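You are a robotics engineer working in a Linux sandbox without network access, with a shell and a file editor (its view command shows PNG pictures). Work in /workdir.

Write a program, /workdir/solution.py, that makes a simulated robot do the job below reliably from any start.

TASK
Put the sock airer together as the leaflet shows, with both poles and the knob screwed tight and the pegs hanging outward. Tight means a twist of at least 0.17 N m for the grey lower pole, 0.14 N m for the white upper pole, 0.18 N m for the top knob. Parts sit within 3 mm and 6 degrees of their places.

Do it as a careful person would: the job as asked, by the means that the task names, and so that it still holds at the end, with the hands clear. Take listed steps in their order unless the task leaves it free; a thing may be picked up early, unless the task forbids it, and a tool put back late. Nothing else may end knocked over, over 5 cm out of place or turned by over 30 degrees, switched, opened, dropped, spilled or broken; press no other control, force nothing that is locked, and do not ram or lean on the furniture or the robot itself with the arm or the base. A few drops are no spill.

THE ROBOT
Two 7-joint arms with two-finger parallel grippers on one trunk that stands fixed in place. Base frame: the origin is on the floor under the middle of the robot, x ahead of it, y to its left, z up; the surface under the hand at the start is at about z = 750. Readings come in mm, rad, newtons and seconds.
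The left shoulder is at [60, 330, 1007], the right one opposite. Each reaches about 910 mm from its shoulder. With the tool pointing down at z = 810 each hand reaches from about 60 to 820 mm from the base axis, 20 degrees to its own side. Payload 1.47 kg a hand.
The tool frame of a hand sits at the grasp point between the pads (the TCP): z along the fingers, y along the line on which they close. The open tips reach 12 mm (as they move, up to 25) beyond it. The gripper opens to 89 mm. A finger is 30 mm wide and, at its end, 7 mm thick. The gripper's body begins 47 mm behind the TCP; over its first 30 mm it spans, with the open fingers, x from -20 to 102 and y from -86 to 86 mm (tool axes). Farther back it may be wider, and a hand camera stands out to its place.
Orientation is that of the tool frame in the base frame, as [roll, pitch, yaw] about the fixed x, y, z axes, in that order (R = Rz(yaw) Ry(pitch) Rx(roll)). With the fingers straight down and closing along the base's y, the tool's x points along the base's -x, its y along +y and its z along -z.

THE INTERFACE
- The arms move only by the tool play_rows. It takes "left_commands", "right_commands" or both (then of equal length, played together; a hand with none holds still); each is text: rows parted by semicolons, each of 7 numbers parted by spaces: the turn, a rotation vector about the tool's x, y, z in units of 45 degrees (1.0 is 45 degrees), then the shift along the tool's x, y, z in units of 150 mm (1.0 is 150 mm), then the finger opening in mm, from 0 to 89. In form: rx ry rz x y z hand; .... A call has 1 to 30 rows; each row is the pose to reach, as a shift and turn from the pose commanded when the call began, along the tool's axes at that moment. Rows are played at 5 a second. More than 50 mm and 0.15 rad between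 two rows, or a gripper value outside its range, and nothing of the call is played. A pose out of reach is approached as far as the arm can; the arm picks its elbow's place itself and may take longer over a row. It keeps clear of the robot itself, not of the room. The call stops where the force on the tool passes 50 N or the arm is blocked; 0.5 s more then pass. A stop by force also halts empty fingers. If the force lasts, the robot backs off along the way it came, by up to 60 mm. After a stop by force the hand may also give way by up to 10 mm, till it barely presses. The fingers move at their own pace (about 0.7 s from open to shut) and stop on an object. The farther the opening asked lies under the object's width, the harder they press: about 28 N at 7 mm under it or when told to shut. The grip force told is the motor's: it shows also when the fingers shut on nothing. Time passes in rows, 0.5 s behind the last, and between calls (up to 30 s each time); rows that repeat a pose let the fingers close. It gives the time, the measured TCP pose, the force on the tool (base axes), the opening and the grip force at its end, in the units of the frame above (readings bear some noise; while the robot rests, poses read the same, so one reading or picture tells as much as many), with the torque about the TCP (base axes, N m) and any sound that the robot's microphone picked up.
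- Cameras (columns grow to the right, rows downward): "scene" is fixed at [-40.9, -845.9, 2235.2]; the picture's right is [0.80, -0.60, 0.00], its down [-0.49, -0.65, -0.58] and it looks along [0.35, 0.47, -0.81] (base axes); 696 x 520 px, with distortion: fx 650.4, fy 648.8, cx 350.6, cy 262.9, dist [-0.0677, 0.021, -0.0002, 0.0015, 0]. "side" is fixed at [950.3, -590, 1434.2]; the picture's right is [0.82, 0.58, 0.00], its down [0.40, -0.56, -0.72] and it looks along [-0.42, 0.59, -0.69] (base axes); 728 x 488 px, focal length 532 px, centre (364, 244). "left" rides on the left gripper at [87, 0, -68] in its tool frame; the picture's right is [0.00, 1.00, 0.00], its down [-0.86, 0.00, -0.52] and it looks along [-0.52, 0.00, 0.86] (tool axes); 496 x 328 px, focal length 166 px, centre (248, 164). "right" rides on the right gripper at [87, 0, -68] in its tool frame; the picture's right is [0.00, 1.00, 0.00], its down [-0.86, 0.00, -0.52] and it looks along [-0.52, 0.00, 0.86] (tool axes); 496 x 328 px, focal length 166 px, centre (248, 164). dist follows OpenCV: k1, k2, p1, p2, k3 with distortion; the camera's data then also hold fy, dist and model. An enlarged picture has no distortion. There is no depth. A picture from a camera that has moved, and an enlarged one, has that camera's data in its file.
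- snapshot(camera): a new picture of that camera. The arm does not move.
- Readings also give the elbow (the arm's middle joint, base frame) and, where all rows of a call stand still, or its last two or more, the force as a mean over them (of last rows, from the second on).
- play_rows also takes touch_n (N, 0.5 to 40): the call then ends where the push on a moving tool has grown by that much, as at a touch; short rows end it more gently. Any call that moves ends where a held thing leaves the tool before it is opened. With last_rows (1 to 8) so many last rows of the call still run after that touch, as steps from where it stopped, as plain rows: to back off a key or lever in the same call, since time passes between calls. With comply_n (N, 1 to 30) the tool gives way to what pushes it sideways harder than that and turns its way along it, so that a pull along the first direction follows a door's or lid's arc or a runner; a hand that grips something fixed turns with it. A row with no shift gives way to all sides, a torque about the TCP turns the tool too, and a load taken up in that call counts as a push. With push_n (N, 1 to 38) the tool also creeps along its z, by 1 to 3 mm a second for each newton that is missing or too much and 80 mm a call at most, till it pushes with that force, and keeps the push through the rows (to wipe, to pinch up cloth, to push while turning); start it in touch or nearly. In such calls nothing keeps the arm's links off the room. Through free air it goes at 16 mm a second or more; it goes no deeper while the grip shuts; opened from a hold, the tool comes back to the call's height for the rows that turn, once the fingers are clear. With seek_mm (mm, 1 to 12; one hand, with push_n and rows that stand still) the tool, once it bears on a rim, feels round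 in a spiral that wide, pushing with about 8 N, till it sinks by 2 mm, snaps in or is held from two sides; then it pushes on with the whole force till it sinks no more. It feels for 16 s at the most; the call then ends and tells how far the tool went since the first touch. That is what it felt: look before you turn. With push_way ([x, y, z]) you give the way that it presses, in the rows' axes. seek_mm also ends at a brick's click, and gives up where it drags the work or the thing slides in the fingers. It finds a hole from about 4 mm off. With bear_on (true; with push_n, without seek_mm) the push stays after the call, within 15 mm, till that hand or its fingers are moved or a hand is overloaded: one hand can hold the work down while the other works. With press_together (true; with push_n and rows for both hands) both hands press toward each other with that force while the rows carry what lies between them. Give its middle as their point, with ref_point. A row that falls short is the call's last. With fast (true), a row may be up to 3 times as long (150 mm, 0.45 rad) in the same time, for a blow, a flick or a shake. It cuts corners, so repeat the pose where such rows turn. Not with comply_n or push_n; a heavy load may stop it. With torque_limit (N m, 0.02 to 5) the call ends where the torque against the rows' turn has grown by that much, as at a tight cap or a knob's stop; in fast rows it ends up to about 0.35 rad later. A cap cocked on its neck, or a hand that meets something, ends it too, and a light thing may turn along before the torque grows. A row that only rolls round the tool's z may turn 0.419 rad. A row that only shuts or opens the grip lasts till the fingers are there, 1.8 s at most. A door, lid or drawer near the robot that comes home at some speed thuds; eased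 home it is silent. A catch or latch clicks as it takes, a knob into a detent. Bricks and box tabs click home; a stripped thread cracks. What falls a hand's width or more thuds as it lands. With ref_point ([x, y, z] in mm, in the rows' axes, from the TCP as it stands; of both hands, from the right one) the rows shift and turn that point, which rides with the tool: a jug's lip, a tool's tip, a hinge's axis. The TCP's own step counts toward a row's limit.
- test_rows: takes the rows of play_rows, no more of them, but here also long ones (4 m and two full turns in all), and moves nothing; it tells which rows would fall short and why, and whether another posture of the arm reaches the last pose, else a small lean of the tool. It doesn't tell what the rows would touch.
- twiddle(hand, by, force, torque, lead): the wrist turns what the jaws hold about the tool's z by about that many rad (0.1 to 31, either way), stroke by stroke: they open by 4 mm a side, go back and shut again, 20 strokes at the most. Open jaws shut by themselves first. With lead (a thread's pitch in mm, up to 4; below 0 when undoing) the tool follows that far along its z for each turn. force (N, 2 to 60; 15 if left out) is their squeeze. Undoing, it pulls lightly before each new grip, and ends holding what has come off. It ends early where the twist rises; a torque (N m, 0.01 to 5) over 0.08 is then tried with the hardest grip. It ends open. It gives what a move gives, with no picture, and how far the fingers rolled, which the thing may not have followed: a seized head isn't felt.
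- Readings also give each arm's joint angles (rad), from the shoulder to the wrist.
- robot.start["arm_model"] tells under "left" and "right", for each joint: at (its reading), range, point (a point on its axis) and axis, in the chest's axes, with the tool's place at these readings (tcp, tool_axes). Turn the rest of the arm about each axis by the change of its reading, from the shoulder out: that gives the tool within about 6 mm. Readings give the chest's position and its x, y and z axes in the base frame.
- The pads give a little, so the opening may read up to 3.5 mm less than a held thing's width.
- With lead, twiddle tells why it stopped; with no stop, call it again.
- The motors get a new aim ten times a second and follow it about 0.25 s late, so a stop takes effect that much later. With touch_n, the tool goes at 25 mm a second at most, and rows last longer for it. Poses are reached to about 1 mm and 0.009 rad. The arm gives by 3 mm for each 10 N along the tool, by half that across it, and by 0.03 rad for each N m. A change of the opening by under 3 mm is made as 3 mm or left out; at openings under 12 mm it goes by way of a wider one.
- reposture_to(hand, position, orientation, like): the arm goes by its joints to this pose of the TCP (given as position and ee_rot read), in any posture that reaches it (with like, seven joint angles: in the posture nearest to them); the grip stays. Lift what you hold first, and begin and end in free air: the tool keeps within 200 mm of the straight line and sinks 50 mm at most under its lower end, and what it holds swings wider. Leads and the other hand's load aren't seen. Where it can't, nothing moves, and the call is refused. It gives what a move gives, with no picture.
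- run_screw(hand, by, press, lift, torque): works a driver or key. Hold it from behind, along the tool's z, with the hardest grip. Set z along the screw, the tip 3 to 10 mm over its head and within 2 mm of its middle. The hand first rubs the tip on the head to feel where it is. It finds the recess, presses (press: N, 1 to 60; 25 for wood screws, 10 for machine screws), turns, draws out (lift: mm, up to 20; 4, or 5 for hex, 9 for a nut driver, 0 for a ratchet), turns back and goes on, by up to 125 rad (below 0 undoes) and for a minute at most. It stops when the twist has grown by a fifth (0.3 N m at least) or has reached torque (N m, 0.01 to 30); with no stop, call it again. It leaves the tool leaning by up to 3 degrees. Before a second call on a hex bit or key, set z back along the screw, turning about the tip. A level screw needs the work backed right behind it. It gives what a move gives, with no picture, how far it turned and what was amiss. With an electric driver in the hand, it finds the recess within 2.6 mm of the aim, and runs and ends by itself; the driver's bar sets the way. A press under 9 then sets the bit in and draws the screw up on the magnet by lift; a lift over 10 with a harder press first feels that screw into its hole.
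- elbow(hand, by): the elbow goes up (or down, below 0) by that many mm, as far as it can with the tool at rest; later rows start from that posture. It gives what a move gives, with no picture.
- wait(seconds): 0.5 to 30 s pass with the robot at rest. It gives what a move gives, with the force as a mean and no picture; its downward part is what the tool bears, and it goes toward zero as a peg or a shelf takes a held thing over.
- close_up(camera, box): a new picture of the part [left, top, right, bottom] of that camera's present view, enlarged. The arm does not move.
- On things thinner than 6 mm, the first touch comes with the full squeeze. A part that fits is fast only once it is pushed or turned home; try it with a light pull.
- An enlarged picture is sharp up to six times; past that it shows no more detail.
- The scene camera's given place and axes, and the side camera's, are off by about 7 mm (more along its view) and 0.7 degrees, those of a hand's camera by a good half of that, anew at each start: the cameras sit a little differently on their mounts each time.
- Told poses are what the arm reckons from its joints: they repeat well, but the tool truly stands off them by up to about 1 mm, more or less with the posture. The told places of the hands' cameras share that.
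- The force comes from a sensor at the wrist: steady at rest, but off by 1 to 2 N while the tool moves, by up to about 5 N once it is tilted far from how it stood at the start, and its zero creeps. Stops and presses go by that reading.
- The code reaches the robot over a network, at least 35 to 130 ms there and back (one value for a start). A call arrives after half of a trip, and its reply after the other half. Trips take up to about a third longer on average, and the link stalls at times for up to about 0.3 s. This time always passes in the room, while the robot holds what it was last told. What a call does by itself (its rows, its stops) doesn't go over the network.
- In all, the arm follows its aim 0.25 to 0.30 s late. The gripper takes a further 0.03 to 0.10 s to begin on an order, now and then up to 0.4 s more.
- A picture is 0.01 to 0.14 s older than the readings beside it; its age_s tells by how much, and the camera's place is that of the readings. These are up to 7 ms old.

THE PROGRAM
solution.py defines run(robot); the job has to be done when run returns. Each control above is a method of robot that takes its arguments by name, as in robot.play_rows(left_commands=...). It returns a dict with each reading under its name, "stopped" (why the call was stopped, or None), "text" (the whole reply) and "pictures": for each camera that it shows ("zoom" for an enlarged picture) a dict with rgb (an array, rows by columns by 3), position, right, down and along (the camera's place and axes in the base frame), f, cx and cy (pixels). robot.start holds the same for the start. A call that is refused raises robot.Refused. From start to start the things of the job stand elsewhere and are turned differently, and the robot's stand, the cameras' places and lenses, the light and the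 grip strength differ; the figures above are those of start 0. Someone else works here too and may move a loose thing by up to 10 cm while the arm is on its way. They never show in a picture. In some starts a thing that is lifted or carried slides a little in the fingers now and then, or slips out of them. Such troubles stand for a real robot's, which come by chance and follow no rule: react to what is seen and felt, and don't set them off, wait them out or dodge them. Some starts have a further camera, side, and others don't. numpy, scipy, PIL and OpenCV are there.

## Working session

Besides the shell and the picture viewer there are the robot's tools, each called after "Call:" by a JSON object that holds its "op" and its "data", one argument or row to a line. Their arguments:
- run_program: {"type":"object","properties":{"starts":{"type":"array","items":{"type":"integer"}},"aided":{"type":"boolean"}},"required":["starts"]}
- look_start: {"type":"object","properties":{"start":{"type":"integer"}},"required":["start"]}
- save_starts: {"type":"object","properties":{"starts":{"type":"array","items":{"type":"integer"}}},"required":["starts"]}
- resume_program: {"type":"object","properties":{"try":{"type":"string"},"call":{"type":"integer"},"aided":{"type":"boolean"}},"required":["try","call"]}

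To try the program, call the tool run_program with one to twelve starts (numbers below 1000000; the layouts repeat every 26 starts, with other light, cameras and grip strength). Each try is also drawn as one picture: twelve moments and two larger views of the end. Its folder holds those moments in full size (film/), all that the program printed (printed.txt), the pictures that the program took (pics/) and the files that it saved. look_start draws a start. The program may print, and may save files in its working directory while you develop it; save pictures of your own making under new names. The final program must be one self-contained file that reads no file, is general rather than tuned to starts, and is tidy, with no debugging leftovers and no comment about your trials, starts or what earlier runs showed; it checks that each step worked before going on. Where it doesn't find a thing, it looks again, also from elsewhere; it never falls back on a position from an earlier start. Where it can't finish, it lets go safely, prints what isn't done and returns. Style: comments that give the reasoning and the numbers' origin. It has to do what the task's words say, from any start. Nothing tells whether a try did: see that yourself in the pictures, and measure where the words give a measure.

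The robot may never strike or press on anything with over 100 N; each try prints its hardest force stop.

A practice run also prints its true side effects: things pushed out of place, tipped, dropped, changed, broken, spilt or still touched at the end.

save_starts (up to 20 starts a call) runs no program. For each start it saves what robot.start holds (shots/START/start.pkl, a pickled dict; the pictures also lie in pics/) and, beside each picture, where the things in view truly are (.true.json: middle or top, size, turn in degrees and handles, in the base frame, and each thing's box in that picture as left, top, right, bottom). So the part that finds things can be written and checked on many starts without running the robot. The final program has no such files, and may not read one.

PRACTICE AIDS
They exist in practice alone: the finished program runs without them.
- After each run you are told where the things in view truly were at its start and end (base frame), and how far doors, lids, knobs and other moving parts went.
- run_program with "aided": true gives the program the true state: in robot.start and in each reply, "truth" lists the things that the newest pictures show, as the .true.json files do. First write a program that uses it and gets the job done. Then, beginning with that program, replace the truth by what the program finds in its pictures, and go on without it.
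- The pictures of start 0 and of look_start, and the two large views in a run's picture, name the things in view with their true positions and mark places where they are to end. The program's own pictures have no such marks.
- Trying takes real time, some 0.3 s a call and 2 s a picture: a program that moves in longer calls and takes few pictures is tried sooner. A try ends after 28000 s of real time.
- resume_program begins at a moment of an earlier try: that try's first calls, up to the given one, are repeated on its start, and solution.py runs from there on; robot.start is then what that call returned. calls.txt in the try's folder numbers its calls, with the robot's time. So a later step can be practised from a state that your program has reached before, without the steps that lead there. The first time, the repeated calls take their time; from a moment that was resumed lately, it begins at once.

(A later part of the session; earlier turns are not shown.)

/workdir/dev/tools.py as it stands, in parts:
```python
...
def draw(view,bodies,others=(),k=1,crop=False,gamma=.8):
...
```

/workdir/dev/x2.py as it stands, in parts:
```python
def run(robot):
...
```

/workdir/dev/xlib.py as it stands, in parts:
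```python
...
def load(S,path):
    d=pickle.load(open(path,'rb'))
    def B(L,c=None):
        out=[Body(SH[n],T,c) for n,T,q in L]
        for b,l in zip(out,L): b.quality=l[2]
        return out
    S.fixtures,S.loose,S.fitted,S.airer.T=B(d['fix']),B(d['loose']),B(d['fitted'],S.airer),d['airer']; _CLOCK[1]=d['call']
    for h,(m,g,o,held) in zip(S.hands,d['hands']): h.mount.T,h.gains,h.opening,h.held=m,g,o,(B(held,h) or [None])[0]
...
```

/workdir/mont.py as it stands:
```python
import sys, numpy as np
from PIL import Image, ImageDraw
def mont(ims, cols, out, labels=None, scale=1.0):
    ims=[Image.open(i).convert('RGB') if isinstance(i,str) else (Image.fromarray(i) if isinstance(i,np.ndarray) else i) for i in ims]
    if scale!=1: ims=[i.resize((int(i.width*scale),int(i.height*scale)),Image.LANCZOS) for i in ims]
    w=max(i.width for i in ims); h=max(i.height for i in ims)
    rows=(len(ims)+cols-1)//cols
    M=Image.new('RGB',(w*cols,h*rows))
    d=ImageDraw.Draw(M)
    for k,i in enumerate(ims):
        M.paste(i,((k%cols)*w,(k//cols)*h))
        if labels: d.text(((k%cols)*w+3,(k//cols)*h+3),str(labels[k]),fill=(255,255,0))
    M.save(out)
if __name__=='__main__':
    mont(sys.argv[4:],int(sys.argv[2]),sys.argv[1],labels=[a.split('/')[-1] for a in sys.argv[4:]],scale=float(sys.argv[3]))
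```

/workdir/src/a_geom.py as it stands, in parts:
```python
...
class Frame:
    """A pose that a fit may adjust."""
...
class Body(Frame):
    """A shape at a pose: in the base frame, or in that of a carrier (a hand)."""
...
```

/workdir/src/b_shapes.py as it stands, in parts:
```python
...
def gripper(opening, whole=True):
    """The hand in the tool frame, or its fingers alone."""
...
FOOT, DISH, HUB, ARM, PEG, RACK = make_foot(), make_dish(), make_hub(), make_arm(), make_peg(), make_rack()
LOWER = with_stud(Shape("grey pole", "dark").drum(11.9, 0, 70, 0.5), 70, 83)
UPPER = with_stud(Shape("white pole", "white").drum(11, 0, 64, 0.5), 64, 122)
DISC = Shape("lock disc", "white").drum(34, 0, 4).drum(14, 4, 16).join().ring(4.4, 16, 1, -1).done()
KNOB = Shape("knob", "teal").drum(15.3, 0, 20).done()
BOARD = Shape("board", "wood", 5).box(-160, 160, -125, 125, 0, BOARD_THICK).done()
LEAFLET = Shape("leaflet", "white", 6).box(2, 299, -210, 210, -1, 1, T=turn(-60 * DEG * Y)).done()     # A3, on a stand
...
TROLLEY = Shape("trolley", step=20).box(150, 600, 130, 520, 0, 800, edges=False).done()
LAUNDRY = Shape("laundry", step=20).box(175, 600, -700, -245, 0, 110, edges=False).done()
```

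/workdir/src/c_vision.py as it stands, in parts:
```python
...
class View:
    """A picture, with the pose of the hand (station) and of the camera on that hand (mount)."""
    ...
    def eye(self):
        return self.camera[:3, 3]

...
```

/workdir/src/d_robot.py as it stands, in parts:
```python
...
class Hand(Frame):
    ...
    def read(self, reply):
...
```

```bash
cd /workdir && f=runs/008_start1/log.txt; grep -E 'calibrated|truth|refused' $f | cut -c1-230; sed -n '/SAVED survey/,/SAVED dish$/p' $f | sed 's/ q \[[^]]*\]//' | cut -c1-330; tail -4 runs/008_start4/log.txt
```

```text
[61 82 5 p32] calibrated 26 <foot [677.5   2.2 750.1] tilt0.0 yaw0.0 q0.95> [np.float64(0.81), np.float64(0.82), np.float64(0.8), np.float64(0.85), np.float64(0.8), np.float64(0.8)] T([-2.22 -2.35  0.36] [-0.   0.4 -0.2]) T([ 0.87
[89 103 13 p50] truth dish drip dish [-0.79  0.18  1.47] 0 1.26 0.83
[89 103 13 p50] truth hub slotted hub [ 0.03 -0.19  0.75] 0 0.46 0.93
[89 103 13 p50] truth lock disc lock disc [-0.25  0.24  1.88] 0 2.17 0.83
[89 103 13 p50] truth knob slotted hub [75.84 38.05 -3.26] 0 1.72 0.85
[89 103 13 p50] truth grey pole drip dish [  39.95 -120.99   33.17] 0 0.17 0.91
[89 103 13 p50] truth white pole drip dish [ -73.53 -108.77   53.02] 0 0.24 0.90
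[89 103 13 p50] truth arm airer arm [ 0.46 -0.1   0.53] 0 0.30 0.95
[89 103 13 p50] truth arm airer arm [ 0.61 -0.31  0.95] 0 0.86 0.96
[89 103 13 p50] truth arm airer arm [ 0.35 -0.31  0.81] 0 0.49 0.71
[89 103 13 p50] truth arm airer arm [-0.01 -0.56  1.02] 0 0.35 0.96
[89 103 13 p50] truth arm airer arm [0.27 0.31 0.43] 0 1.23 0.95
[89 103 13 p50] truth arm airer arm [ 3.04 -0.72  0.65] 0 2.09 0.48
[89 103 13 p50] truth peg hanging peg [ 0.93 -0.09 -0.68] 74 73.80 0.80
[89 103 13 p50] truth peg hanging peg [ 0.5  -0.32  0.05] 93 93.19 0.89
[89 103 13 p50] truth peg hanging peg [ 0.85  0.27 -0.47] 74 74.69 0.82
[89 103 13 p50] truth peg hanging peg [ 0.75  0.23 -0.02] 86 85.76 0.87
[89 103 13 p50] truth peg hanging peg [ 0.61 -0.24  0.67] 66 66.25 0.80
[89 103 13 p50] truth peg hanging peg [-8.73  0.59 14.46] 99 151.68 0.51
[89 103 13 p50] truth foot airer foot [ 0.53  0.2  -0.38] 0 0.00 0.95
[89 103 13 p50] SAVED survey
[89 103 13 p50] grab <foot [677.5   2.2 750.1] tilt0.0 yaw0.0 q0.95> T([677.53   2.2  790.99] [-173.9   46.6    0. ]) 32
[90 113 13 p50]    . l play  [436.5 402.5 990.9] e [-0.3 -0.  -0.1] F [0.3 0.  0.1] M [ 0.    0.04 -0.01] w 32.40 0.10 left joints allow a turn about the tool's z of: [3.665, -4.189]
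[91 116 14 p50]    . l repo  [624.6  30.4 945.5] e [ 0.1  0.1 -0.5] F [ 0.1 -0.1  0. ] M [0.02 0.02 0.  ] w 32.40 0.00
[92 117 14 p50]    . l repo  [677.7   2.1 836.7] e [ 0.2 -0.1  0.7] F [ 0.1  0.1 -0.5] M [-0.01  0.02  0.01] w 32.40 0.00
[93 117 14 p51] seen <foot [677.4   2.6 750.3] tilt0.1 yaw0.0 q0.92> [-0.11  0.45  0.16]
[94 118 14 p51]    . l play  [677.7   2.3 831. ] e [ 0.3 -0.3 -0.2] F [ 0.1 -0.1  0.2] M [0.01 0.01 0.01] w 32.40 0.00 left joints allow a turn about the tool's z of: [3.142, -3.316]
[95 121 14 p51]    . l play {'touch_n': 6.0} [677.3   2.3 791. ] e [-0.1 -0.3 -0.2] F [ 0.4 -0.3  0.4] M [0.04 0.03 0.01] w 32.40 0.00 left joints allow a turn about the tool's z of: [3.316, -3.316]
[96 122 14 p51]    . l play  [677.5   2.7 791.3] e [0.1 0.1 0.1] F [ 0.5 -0.2  0. ] M [ 0.05  0.04 -0.01] w 7.20 28.10 left joints allow a turn about the tool's z of: [3.316, -3.316]
[97 124 14 p51]    . l play  [676.    3.3 791.3] e [-1.4  0.7 -7.9] F [ 3.  -1.5 -9.9] M [-0.05 -0.04  0.  ] w 7.20 28.10 left joints allow a turn about the tool's z of: [3.316, -3.316]
[98 125 14 p51]    . l wait {'seconds': 1} [676.    3.3 791.3] e [-1.4  0.7 -7.9] F [ 3.  -1.5 -9.9] M [-0.03 -0.02 -0.01] w 7.20 27.50
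[101 125 14 p51] TRUTH ('airer foot', [676.0, 3.0, 767.0], -16.0, 0)
[102 127 14 p51]    . l play  [676.    3.3 791.3] e [-1.4  0.7 -0.9] F [-5.3  2.8 -0.1] M [0.08 0.19 0.  ] w 7.20 28.00 left joints allow a turn about the tool's z of: [3.316, -3.316]
[103 131 14 p51]    . l play  [594.5   5.  793.1] e [5.8 2.4 0.9] F [6.7 2.2 0.2] M [ 0.08 -0.29  0.04] w 7.20 27.60 left joints allow a turn about the tool's z of: [3.491, -3.491]
[104 134 14 p51]    . l play  [506.6   4.6 794.1] e [6.6 2.  1.9] F [ 7.9  1.4 -2.8] M [ 0.05 -0.16  0.05] w 7.20 28.40 left joints allow a turn about the tool's z of: [3.84, -3.491]
[105 136 14 p51]    . l play  [502.4  -1.2 794.4] e [ 2.4 -3.8  2.2] F [ 4.4 -5.3 -3.9] M [-0.03  0.   -0.11] w 7.60 28.00 left joints allow a turn about the tool's z of: [4.538, -2.793]
[106 138 14 p51]    . l play  [502.5  -1.3 794.6] e [ 2.5 -3.9  2.4] F [ 0.1  0.  -0.2] M [0.   0.01 0.01] w 30.00 0.10 left joints allow a turn about the tool's z of: [4.538, -2.793]
[107 140 14 p51]    . l play  [500.4   2.4 853. ] e [ 0.4 -0.2  0.8] F [ 0.2 -0.1 -0.1] M [0.01 0.01 0.01] w 30.40 0.00 left joints allow a turn about the tool's z of: [4.538, -2.793]
[107 140 14 p51] <foot [500.    2.6 750.3] tilt0.1 yaw0.0 q0.00>
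[110 140 14 p51] TRUTH ('airer foot', [512.0, 0.0, 767.0], -14.0, 0)
[110 140 14 p51] SAVED foot
[110 140 14 p51] grab <dish [692.  289.2 759.5] tilt1.3 yaw0.0 q0.83> T([692.69 226.5  789.83] [-165.7    0.2    1.8]) 27
[111 142 14 p51]    . l play  [499.9   2.6 852. ] e [-0.1  0.  -0.2] F [ 0.1  0.1 -0.1] M [0.   0.01 0.01] w 27.20 0.00 left joints allow a turn about the tool's z of: [4.538, -2.793]
[112 143 15 p51]    . l repo  [499.5   2.7 902. ] e [-0.4  0.1  0. ] F [ 0.1 -0.2 -0.3] M [0.02 0.   0.01] w 27.20 0.10
[113 145 15 p51]    . l repo  [694.6 215.4 943.9] e [1.  0.  0.5] F [ 0.3 -0.3  0.2] M [0.03 0.03 0.03] w 27.20 0.10
[114 146 15 p51]    . l repo  [693.2 215.1 832.9] e [-0.4 -0.3 -0.5] F [ 0.   0.  -0.3] M [-0.01 -0.01  0.01] w 27.20 0.00
[115 146 15 p52] seen <dish [692.6 289.2 759.1] tilt1.4 yaw0.0 q0.64> [ 0.59 -0.07 -0.34]
[116 147 15 p52]    . l play  [694.2 216.8 828.1] e [ 0.1  0.2 -0.1] F [0.2 0.  0.1] M [0.   0.02 0.02] w 27.20 0.20 left joints allow a turn about the tool's z of: [3.665, -3.142]
[117 150 15 p52]    . l play {'touch_n': 6.0} [693.2 226.7 789.3] e [-0.1  0.3 -0.2] F [0.1 0.1 0. ] M [-0.01  0.01  0.02] w 27.20 0.10 left joints allow a turn about the tool's z of: [3.665, -3.142]
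[118 151 15 p52]    . l play  [693.3 226.6 789.7] e [0.  0.2 0.2] F [0.3 0.2 0.4] M [0.06 0.04 0.  ] w 4.40 25.80 left joints allow a turn about the tool's z of: [3.665, -3.142]
[119 152 15 p52]    . l play  [693.2 226.4 839.7] e [-0.1 -0.   0.2] F [ 0.   0.1 -0.9] M [-0.03  0.    0.01] w 4.40 26.00 left joints allow a turn about the tool's z of: [3.665, -3.142]
[120 154 15 p52]    . l repo  [693.2 226.6 949.6] e [ 0.   0.2 -0.1] F [ 0.2 -0.1 -0.6] M [-0.02  0.02  0.02] w 4.40 26.10
[121 156 15 p52]    . l repo  [500.8 -58.8 953.9] e [ 0.8  1.3 -0.6] F [ 0.1  0.3 -0.7] M [-0.06  0.01  0.02] w 4.40 26.50
[122 158 15 p52]    . l repo  [500.1 -60.1 844.9] e [0.1 0.  0.4] F [ 0.6  0.1 -0.5] M [-0.05  0.08  0.05] w 4.40 25.70
[123 160 15 p52]    . l play {'touch_n': 6.0} [500.3 -60.8 822.9] e [ 0.3 -0.7  0.4] F [ 0.2  0.1 -0.4] M [-0.05  0.02  0.03] w 4.40 26.10 left joints allow a turn about the tool's z of: [4.189, -2.793]
[125 167 17 p53]    . r repo  [307.6   2.8 875.4] e [-0.1  0.2  0.2] F [-0.3  0.  -0.6] M [ 0.02 -0.09  0.01] w 88.80 0.10
[127 170 17 p54]    . r repo  [408.8  92.5 851.2] e [ 0.  -0.4  0.1] F [ 0.1  0.6 -0.9] M [-0.08 -0.11 -0.07] w 88.80 0.10
[128 170 17 p55] inhand T([ 0.87 -3.02 -3.01] [-1.5 -1.4 -0. ]) 0.92 airer T([ 2.43 -1.09 -0.01] [ 0. -0.  0.]) [0.42]
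[129 171 17 p55]    . l play  [502.5 -58.1 819. ] e [0.4 0.2 0.8] F [ 0.1 -0.2 -0.8] M [0.   0.01 0.02] w 4.40 26.20 left joints allow a turn about the tool's z of: [4.189, -0.873]
[130 172 17 p55]    . l play  [501.7 -59.1 818.5] e [-0.4  0.2  0.4] F [ 0.1  0.  -0.6] M [-0.03  0.01  0.03] w 4.40 25.80 left joints allow a turn about the tool's z of: [4.189, -0.873]
[131 173 17 p55]    . l play  [502.8 -59.6 819.3] e [-0.  -0.4  0.8] F [ 0.1  0.  -0.7] M [-0.03  0.01  0.02] w 4.40 26.40 left joints allow a turn about the tool's z of: [4.189, -0.698]
[131 173 17 p55] SAVED dish0
[132 175 17 p55]    . l play {'touch_n': 4} [502.6 -60.1 813.4] e [0. 0. 0.] F [ 0.5 -0.2  1.1] M [0.04 0.   0.01] w 4.40 25.00 left joints allow a turn about the tool's z of: [4.189, -0.698] stopped in row 10 (left hand): the force on the tool changed by as much as was asked; the commanded pose now lies on the row's line, as fa
[132 175 17 p55] over [ 0.15 -1.08 17.48]
[133 179 17 p55]    . l play {'push_n': 8, 'seek_mm': 3, 'push_way': [0.020998456534033816, 0.27686411319629595, 0.9606796175870586]} [504.8 -61.1 806.8] e [0. 0. 0.] F [ 0.3 -0.1  2.6] M [0.16 0.   0.02] w 4.80 26.30 left joints allow a turn about the tool's z of: [4.189, 0.0] the left tool went since the first touch: [1.8, -1.
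[133 179 17 p55] over [ 2.35 -2.08 10.88]
[134 181 17 p55]    . l play  [505.1 -60.6 808. ] e [0.3 0.5 1.2] F [ 0.3  0.  -0.1] M [0.   0.02 0.03] w 26.80 0.00 left joints allow a turn about the tool's z of: [4.189, 0.0] the left upper arm leant on something, up to 9 N
[135 183 17 p55]    . l play  [509.6 -73.6 851.3] e [0. 0. 0.] F [ 0.1 -0.2  0. ] M [0.02 0.02 0.02] w 26.80 0.00 left joints allow a turn about the tool's z of: [4.189, 0.0] the left upper arm leant on something, up to 52 N hardest press of base, trunk or arm so far: 52 N stops so far: 1 stopped in row 4 (left hand): the arm wa
[137 183 17 p57] verify dish T([ 0.03 -0.18 30.53] [ 5.  -2.2  1.2]) 0.34 T([503.89   1.5  750.25] [ 0.  0. -0.])
[140 183 17 p57] TRUTH ('airer foot', [512.0, 0.0, 767.0], -14.0, 0) ('drip dish', [499.0, -2.0, 790.0], 169.0, 17)
[140 183 17 p57] SAVED dish
[15 29 3 p6]    . l repo  [ 567.8   61.  1108.4] e [0.4 0.6 0.3] F [ 0.   0.4 -0.1] M [-0.05 -0.02 -0.01] w 89.00 0.00 q [ 0.2  0.1 -0.1  1.8  1.1  1.2 -2.3]
[16 30 3 p6]    . l repo  [567.3  60.5 927.8] e [-0.1  0.1 -0.3] F [0.2 0.6 0. ] M [-0.03  0.   -0.02] w 89.00 0.10 q [ 0.2  0.3 -0.   2.   1.3  1.1 -2.7]
[19 34 3 p8]    . l repo  [566.7 -49.  972. ] e [0.5 0.1 0.6] F [0.4 0.1 0. ] M [-0.02  0.04 -0.04] w 89.00 0.00 q [ 1.4  0.3 -0.7  2.   0.7  0.3 -0.8]
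[20 35 3 p8]    . l repo  [566.  -49.4 921.3] e [-0.2 -0.3 -0.1] F [ 0.4  0.  -0.1] M [-0.01  0.03 -0.03] w 89.00 0.00 q [ 1.4  0.4 -0.8  2.   1.   0.3 -1. ]
```

```bash
cd /workdir && cat > lg <<'E'
#!/bin/bash
# lg RUN FROM TO : log lines between patterns, compact
sed -n "/$2/,/$3/p" /workdir/runs/$1/log.txt | sed -E "s/ q \[[^]]*\]//; s/(left|right) joints allow a turn about the tool's z of: \[[^]]*\]//; s/ +/ /g; s/\[ /[/g; s/ \]/]/g; s/^\[([0-9]+) [0-9]+ [0-9]+ (p[0-9]+)\]/\1 \2/" | cut -c1-${W:-220}
E
chmod +x lg; W=700 ./lg 008_start1 'SAVED dish0' 'SAVED dish$' | cut -c100- | head -5; echo; W=600 ./lg 008_start1 'SAVED grey0' 'SAVED grey$' | grep -E 'twid|seek'| head -3
```

```text
w 4.40 25.00 stopped in row 10 (left hand): the force on the tool changed by as much as was asked; the commanded pose now lies on the row's line, as far along as the tool got

, 0.9606796175870586]} [504.8 -61.1 806.8] e [0. 0. 0.] F [0.3 -0.1 2.6] M [0.16 0. 0.02] w 4.80 26.30 the left tool went since the first touch: [1.8, -1.0, -5.9] the left upper arm leant on something, up to 11 N stopped in row 2 (left hand): it sank and bears again, or is held from two sides; the commanded pose is now the measured one


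161 p61 . l play {'push_n': 6, 'seek_mm': 2} [505.3 1.8 856.5] e [0. 0. 0.] F [-2.1 -0.4 5.4] M [0. 0.11 0.01] w 24.80 27.70 the left tool went since the first touch: [1.8, 0.2, -0.2] hardest press of base, trunk or arm so far: 52 N stops so far: 1
162 p61 . l twid {'by': 12, 'force': 20, 'torque': 0.22, 'lead': 2.5} [512.4 0.8 851.4] e [0. 0. 0.] F [-0.1 0. -0.1] M [-0.02 -0.01 0.01] w 37.60 0.10 hardest press of base, trunk or arm so far: 52 N stops so far: 1 fingers rolled: 12.008 strokes: 5
168 p63 . l twid {'by': 12, 'force': 20, 'torque': 0.22, 'lead': 2.5} [512.3 0.7 849.7] e [0. 0. 0.] F [0.1 0.1 0.] M [-0.02 0.01 0.01] w 37.60 0.00 hardest press of base, trunk or arm so far: 52 N stops so far: 1 fingers rolled: 12.008 strokes: 5
```

View /workdir/runs/008_start1/film.png

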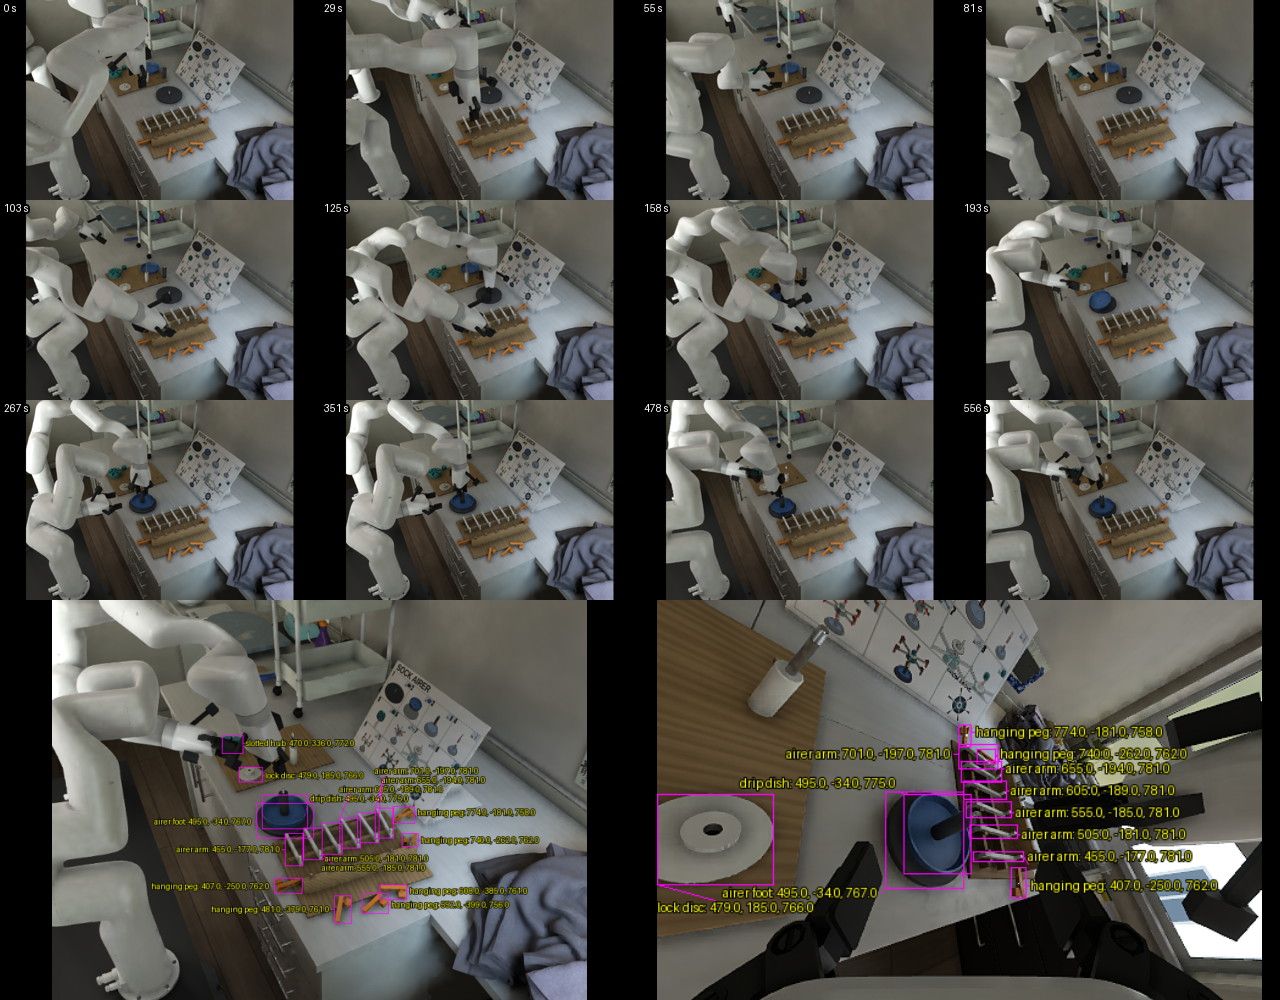

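```bash
cd /workdir && grep -E '^\[(12[2-9]|13[0-5]) ' runs/008_start1/log.txt | grep ' \. ' | sed -E 's/^\[([0-9]+).* \. (.) (....).* q (\[[^]]*\]).*/\1 \2 \3 \4/'; W=260 ./lg 008_start1 'SAVED grey0' 'SAVED whit$' | cut -c1-250 | sed 's/hardest press.*so far: 1//' | head -42
```

```text
122 l repo [ 0.8  0.7  0.   1.4 -0.2  1.2  0.9]
123 l play [ 0.8  0.7  0.   1.5 -0.2  1.2  0.9]
125 r repo [ 1.5  0.3  0.   2.5 -1.6  1.5  2.8]
127 r repo [ 1.3  0.7  0.   1.7 -1.2  1.6  1.6]
129 l play [ 0.8  0.7  0.   1.4 -0.2  1.2  0.9]
130 l play [ 0.8  0.7  0.   1.4 -0.2  1.2  0.9]
131 l play [ 0.8  0.7  0.   1.4 -0.2  1.2  0.9]
132 l play [ 0.8  0.7  0.   1.4 -0.2  1.2  0.9]
133 l play [ 0.8  0.8 -0.   1.3 -0.2  1.3  0.9]
134 l play [ 0.8  0.8 -0.   1.3 -0.2  1.3  0.9]
135 l play [ 0.8  0.8 -0.   1.2 -0.2  1.4  0.9]
159 p61 SAVED grey0
160 p61 . l play {'touch_n': 4} [503.7 1.8 856.5] e [0. 0. 0.] F [0.4 -0.1 1.2] M [-0.01 -0.03 0.] w 24.80 27.20  stopped in row 4 (left hand): the force on the tool changed by as much a
160 p61 over [-0.25 0.15 20.1]
161 p61 . l play {'push_n': 6, 'seek_mm': 2} [505.3 1.8 856.5] e [0. 0. 0.] F [-2.1 -0.4 5.4] M [0. 0.11 0.01] w 24.80 27.70 the left tool went since the first touch: [1.8, 0.2, -0.2] 
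161 p61 over [1.35 0.15 20.1]
162 p61 . l twid {'by': 12, 'force': 20, 'torque': 0.22, 'lead': 2.5} [512.4 0.8 851.4] e [0. 0. 0.] F [-0.1 0. -0.1] M [-0.02 -0.01 0.01] w 37.60 0.10  fingers rolled: 12.008 strokes: 5
162 p61 over [8.45 -0.85 15.]
164 p63 verify grey pole T([10.17 -0.72 32.52] [-0.7 -0.8 -127.4]) 0.57 T([502.61 0.88 750.25] [0. 0. -0.7])
167 p63 TRUTH ('airer foot', [512.0, 0.0, 767.0], -14.0, 0) ('drip dish', [512.0, -1.0, 775.0], 0.0, 0)
168 p63 . l twid {'by': 12, 'force': 20, 'torque': 0.22, 'lead': 2.5} [512.3 0.7 849.7] e [0. 0. 0.] F [0.1 0.1 0.] M [-0.02 0.01 0.01] w 37.60 0.00  fingers rolled: 12.008 strokes: 5
168 p63 over [8.35 -0.95 13.3]
170 p65 verify grey pole T([9.61 -0.74 30.47] [1.8 -0.6 -95.]) 0.77 T([503.45 1.25 750.29] [0. 0. -0.7])
173 p65 TRUTH ('airer foot', [512.0, 0.0, 767.0], -14.0, 0) ('drip dish', [512.0, -1.0, 775.0], 0.0, 0)
174 p65 . l twid {'by': 12, 'force': 20, 'torque': 0.22, 'lead': 2.5} [511.8 1.5 848.8] e [0. 0. 0.] F [0.2 0. 0.] M [0. 0.04 0.01] w 37.60 0.10  fingers rolled: 5.114 strokes: 5 stopped
174 p65 over [7.85 -0.15 12.4]
176 p67 verify grey pole T([6.41 -1.31 30.1] [1.1 -2.9 -41.3]) 0.83 T([504.21 1.29 750.3] [0. 0. -0.7])
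179 p67 TRUTH ('airer foot', [512.0, 0.0, 767.0], -14.0, 0) ('drip dish', [512.0, -1.0, 775.0], 0.0, 0)
180 p67 . l play [511.8 1.4 848.8] e [0. -0.1 0.] F [0.1 0. 0.] M [-0.01 0.02 0.01] w 47.60 0.10 
181 p67 . l play [510.6 1.7 894.4] e [-0.4 -0.4 0.6] F [0.1 0.2 0.] M [-0.04 0.02 0.02] w 47.60 0.00 
182 p67 . l play [510.8 2.7 933.7] e [-0.2 0.6 -0.1] F [0.2 0.1 -0.2] M [-0.02 0.03 0.01] w 47.60 0.10 
184 p69 verify grey pole T([5.6 -1.37 32.35] [0.9 -2.2 -41.3]) 0.66 T([504.33 1.31 750.35] [0. 0. -0.7])
184 p69 SAVED grey
184 p69 grab <white pole [619.3 180.4 759.5] tilt0.2 yaw0.0 q0.90> T([619.53 180.19 837.59] [-178.4 23.5 0.3]) 46
185 p69 . l play [510.8 2.5 933.7] e [-0.2 0.4 -0.1] F [0.1 0.1 0.] M [-0.03 0.01 0.01] w 47.60 0.10 
186 p69 . l repo [619.8 180.3 932.1] e [0.1 0.2 -0.5] F [0.1 0. -0.1] M [-0.02 0.01 0.02] w 47.60 0.00 
187 p69 . l repo [619.5 180.3 882.6] e [-0.2 0.2 0.] F [0.3 0.2 0.] M [-0.04 0.05 0.02] w 47.60 0.10 
188 p70 seen <white pole [620.3 180.5 759.4] tilt0.0 yaw0.0 q0.94> [1. 0.07 -0.1]
189 p70 . l play [620. 180. 878.3] e [-0.7 -0.2 0.8] F [0.2 0. 0.2] M [-0.01 0.03 0.02] w 47.60 0.00 
190 p70 . l play {'touch_n': 6.0} [620.6 180.3 838.1] e [0.1 0. 0.6] F [0.1 0. 0.1] M [-0.01 0.02 0.02] w 47.60 0.10 
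191 p70 . l play [620.5 180.3 838.] e [-0. 0. 0.5] F [0.1 -0.1 0.3] M [0.02 0.01 0.02] w 21.20 24.10 
192 p70 . l play [620.7 180.2 887.9] e [0. 0. 0.] F [0.1 0. 0.1] M [-0.02 0.02 0.01] w 14.80 0.00  stopped in row 5 (left hand): the held thing left the tool; the commanded pose is now t
193 p70 . l repo [504.3 0.7 1009.9] e [-0.4 -0.5 0.5] F [0.2 0.1 -0.1] M [-0.02 0.04 0.01] w 14.80 0.00 
194 p70 . l repo [504.7 1.1 959.9] e [0. -0.1 0.5] F [0. 0.1 -0.3] M [-0.03 0. 0.01] w 14.80 0.10 
195 p70 . l play {'touch_n': 6.0} [504.9 1.1 937.9] e [0.2 -0.1 0.5] F [0.1 0. 0.2] M [-0.01 0.02 0.02] w 14.80 0.10 
198 p72 . r repo [369.4 1. 885.3] e [-0.1 -0.3 0.1] F [-0.3 0.3 -0.7] M [0. -0.1 -0.05] w 88.80 0.10 
199 p72 . r repo [413.4 91.3 918.4] e [0.2 -0.2 0.8] F [-0.3 0. -0.9] M [-0.07 -0.12 0.03] w 88.80 0.10 
200 p73 inhand T([-1.02 2.31 2.61] [4.5 3. 0.]) 0.49 airer T([2.57 -0.03 0.03] [0. -0. 1.]) [0.0, 0.15, 0.57]
201 p73 . l play [502.8 3.6 929.8] e [-0.3 -0.2 0.7] F [0. -0.1 0.1] M [0.01 0.02 0.03] w 14.80 0.10 
202 p73 . l play [502.9 4. 929.7] e [-0.5 0.1 0.7] F [0.2 -0.1 0.] M [0. 0.02 0.01] w 14.80 0.00 
203 p73 . l play [503.8 3.8 929.8] e [0.1 0.2 0.7] F [0.1 0. 0.] M [-0.02 0.01 0.02] w 14.80 0.00 
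203 p73 SAVED whit0
204 p73 . l play {'touch_n': 4} [503.4 4. 912.5] e [0.2 0.3 -0.3] F [0.1 -0.1 0.1] M [0. 0.02 0.03] w 14.80 0.10 
```

```bash
cd /workdir && grep -E '^\[(174|192) .* \. ' runs/008_start1/log.txt | sed 's/.*so far: 1//'; grep twid runs/008_start1/calls.txt | head -3; grep -B1 twid runs/008_start1/calls.txt | head -2
cat >> dev/tools.py <<'E'
SHAPES={s.name:s for s in (FOOT,DISH,HUB,ARM,PEG,RACK,LOWER,UPPER,DISC,KNOB,BOARD,LEAFLET,TROLLEY,LAUNDRY)}
def loadv(run):
    out=[]; st={}; M={}
    with open((run if run[0]=='/' else f'/workdir/runs/{run}')+'/views.pkl','rb') as f:
        while True:
            try: d=pickle.load(f)
            except Exception: break
            def mk(d=d):
                s=st.setdefault((d['sid'],d['station'][:3,3].round(-1).tobytes()),Frame(d['station'])); v=View({**d['pic'],'rgb':cv2.imdecode(d['jpg'],1)},s,M.setdefault((d['side'],d['mount'].tobytes()),Frame(d['mount'])),d['gains'],[Body(gripper(round(d['w']),False),np.eye(4),s)])
                v.state=[Body(SHAPES[n],T) for n,T,q in d['state'] if n in SHAPES]; v.other=Body(gripper(round(d['other'][1])),d['other'][0]); v.d=d; return v
            out.append(mk)
    return out
E
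cat > sv <<'E'
#!/usr/bin/env python
# sv RUN n[:m] ... : views n drawn with the state as of view m (default n+1); n- = raw
exec(open('/workdir/dev/tools.py').read())
V=loadv(sys.argv[1]); ims=[]
for a in sys.argv[2:]:
    raw=a.endswith('-'); n,*m=map(int,a.rstrip('-').split(':')); v=V[n](); B=[] if raw else [b for b in V[min(len(V)-1,m[0] if m else n+1)]().state if b.shape.tint]
    ims.append(draw(v,B,[v.other],gamma=.7))
mont.mont(ims,min(3,len(ims)) if len(ims)!=4 else 2,'/workdir/pics/a.png',sys.argv[2:])
E
chmod +x sv; ./sv 008_start1 52- 53- 66- 68- 69- 71-
```

```text
 fingers rolled: 5.114 strokes: 5 stopped: the twist at the wrist rose to the torque asked for
 stopped in row 5 (left hand): the held thing left the tool; the commanded pose is now the measured one
162 266.3 s twiddle
168 316.0 s twiddle
174 350.8 s twiddle
161 225.7 s play_rows
162 266.3 s twiddle
```

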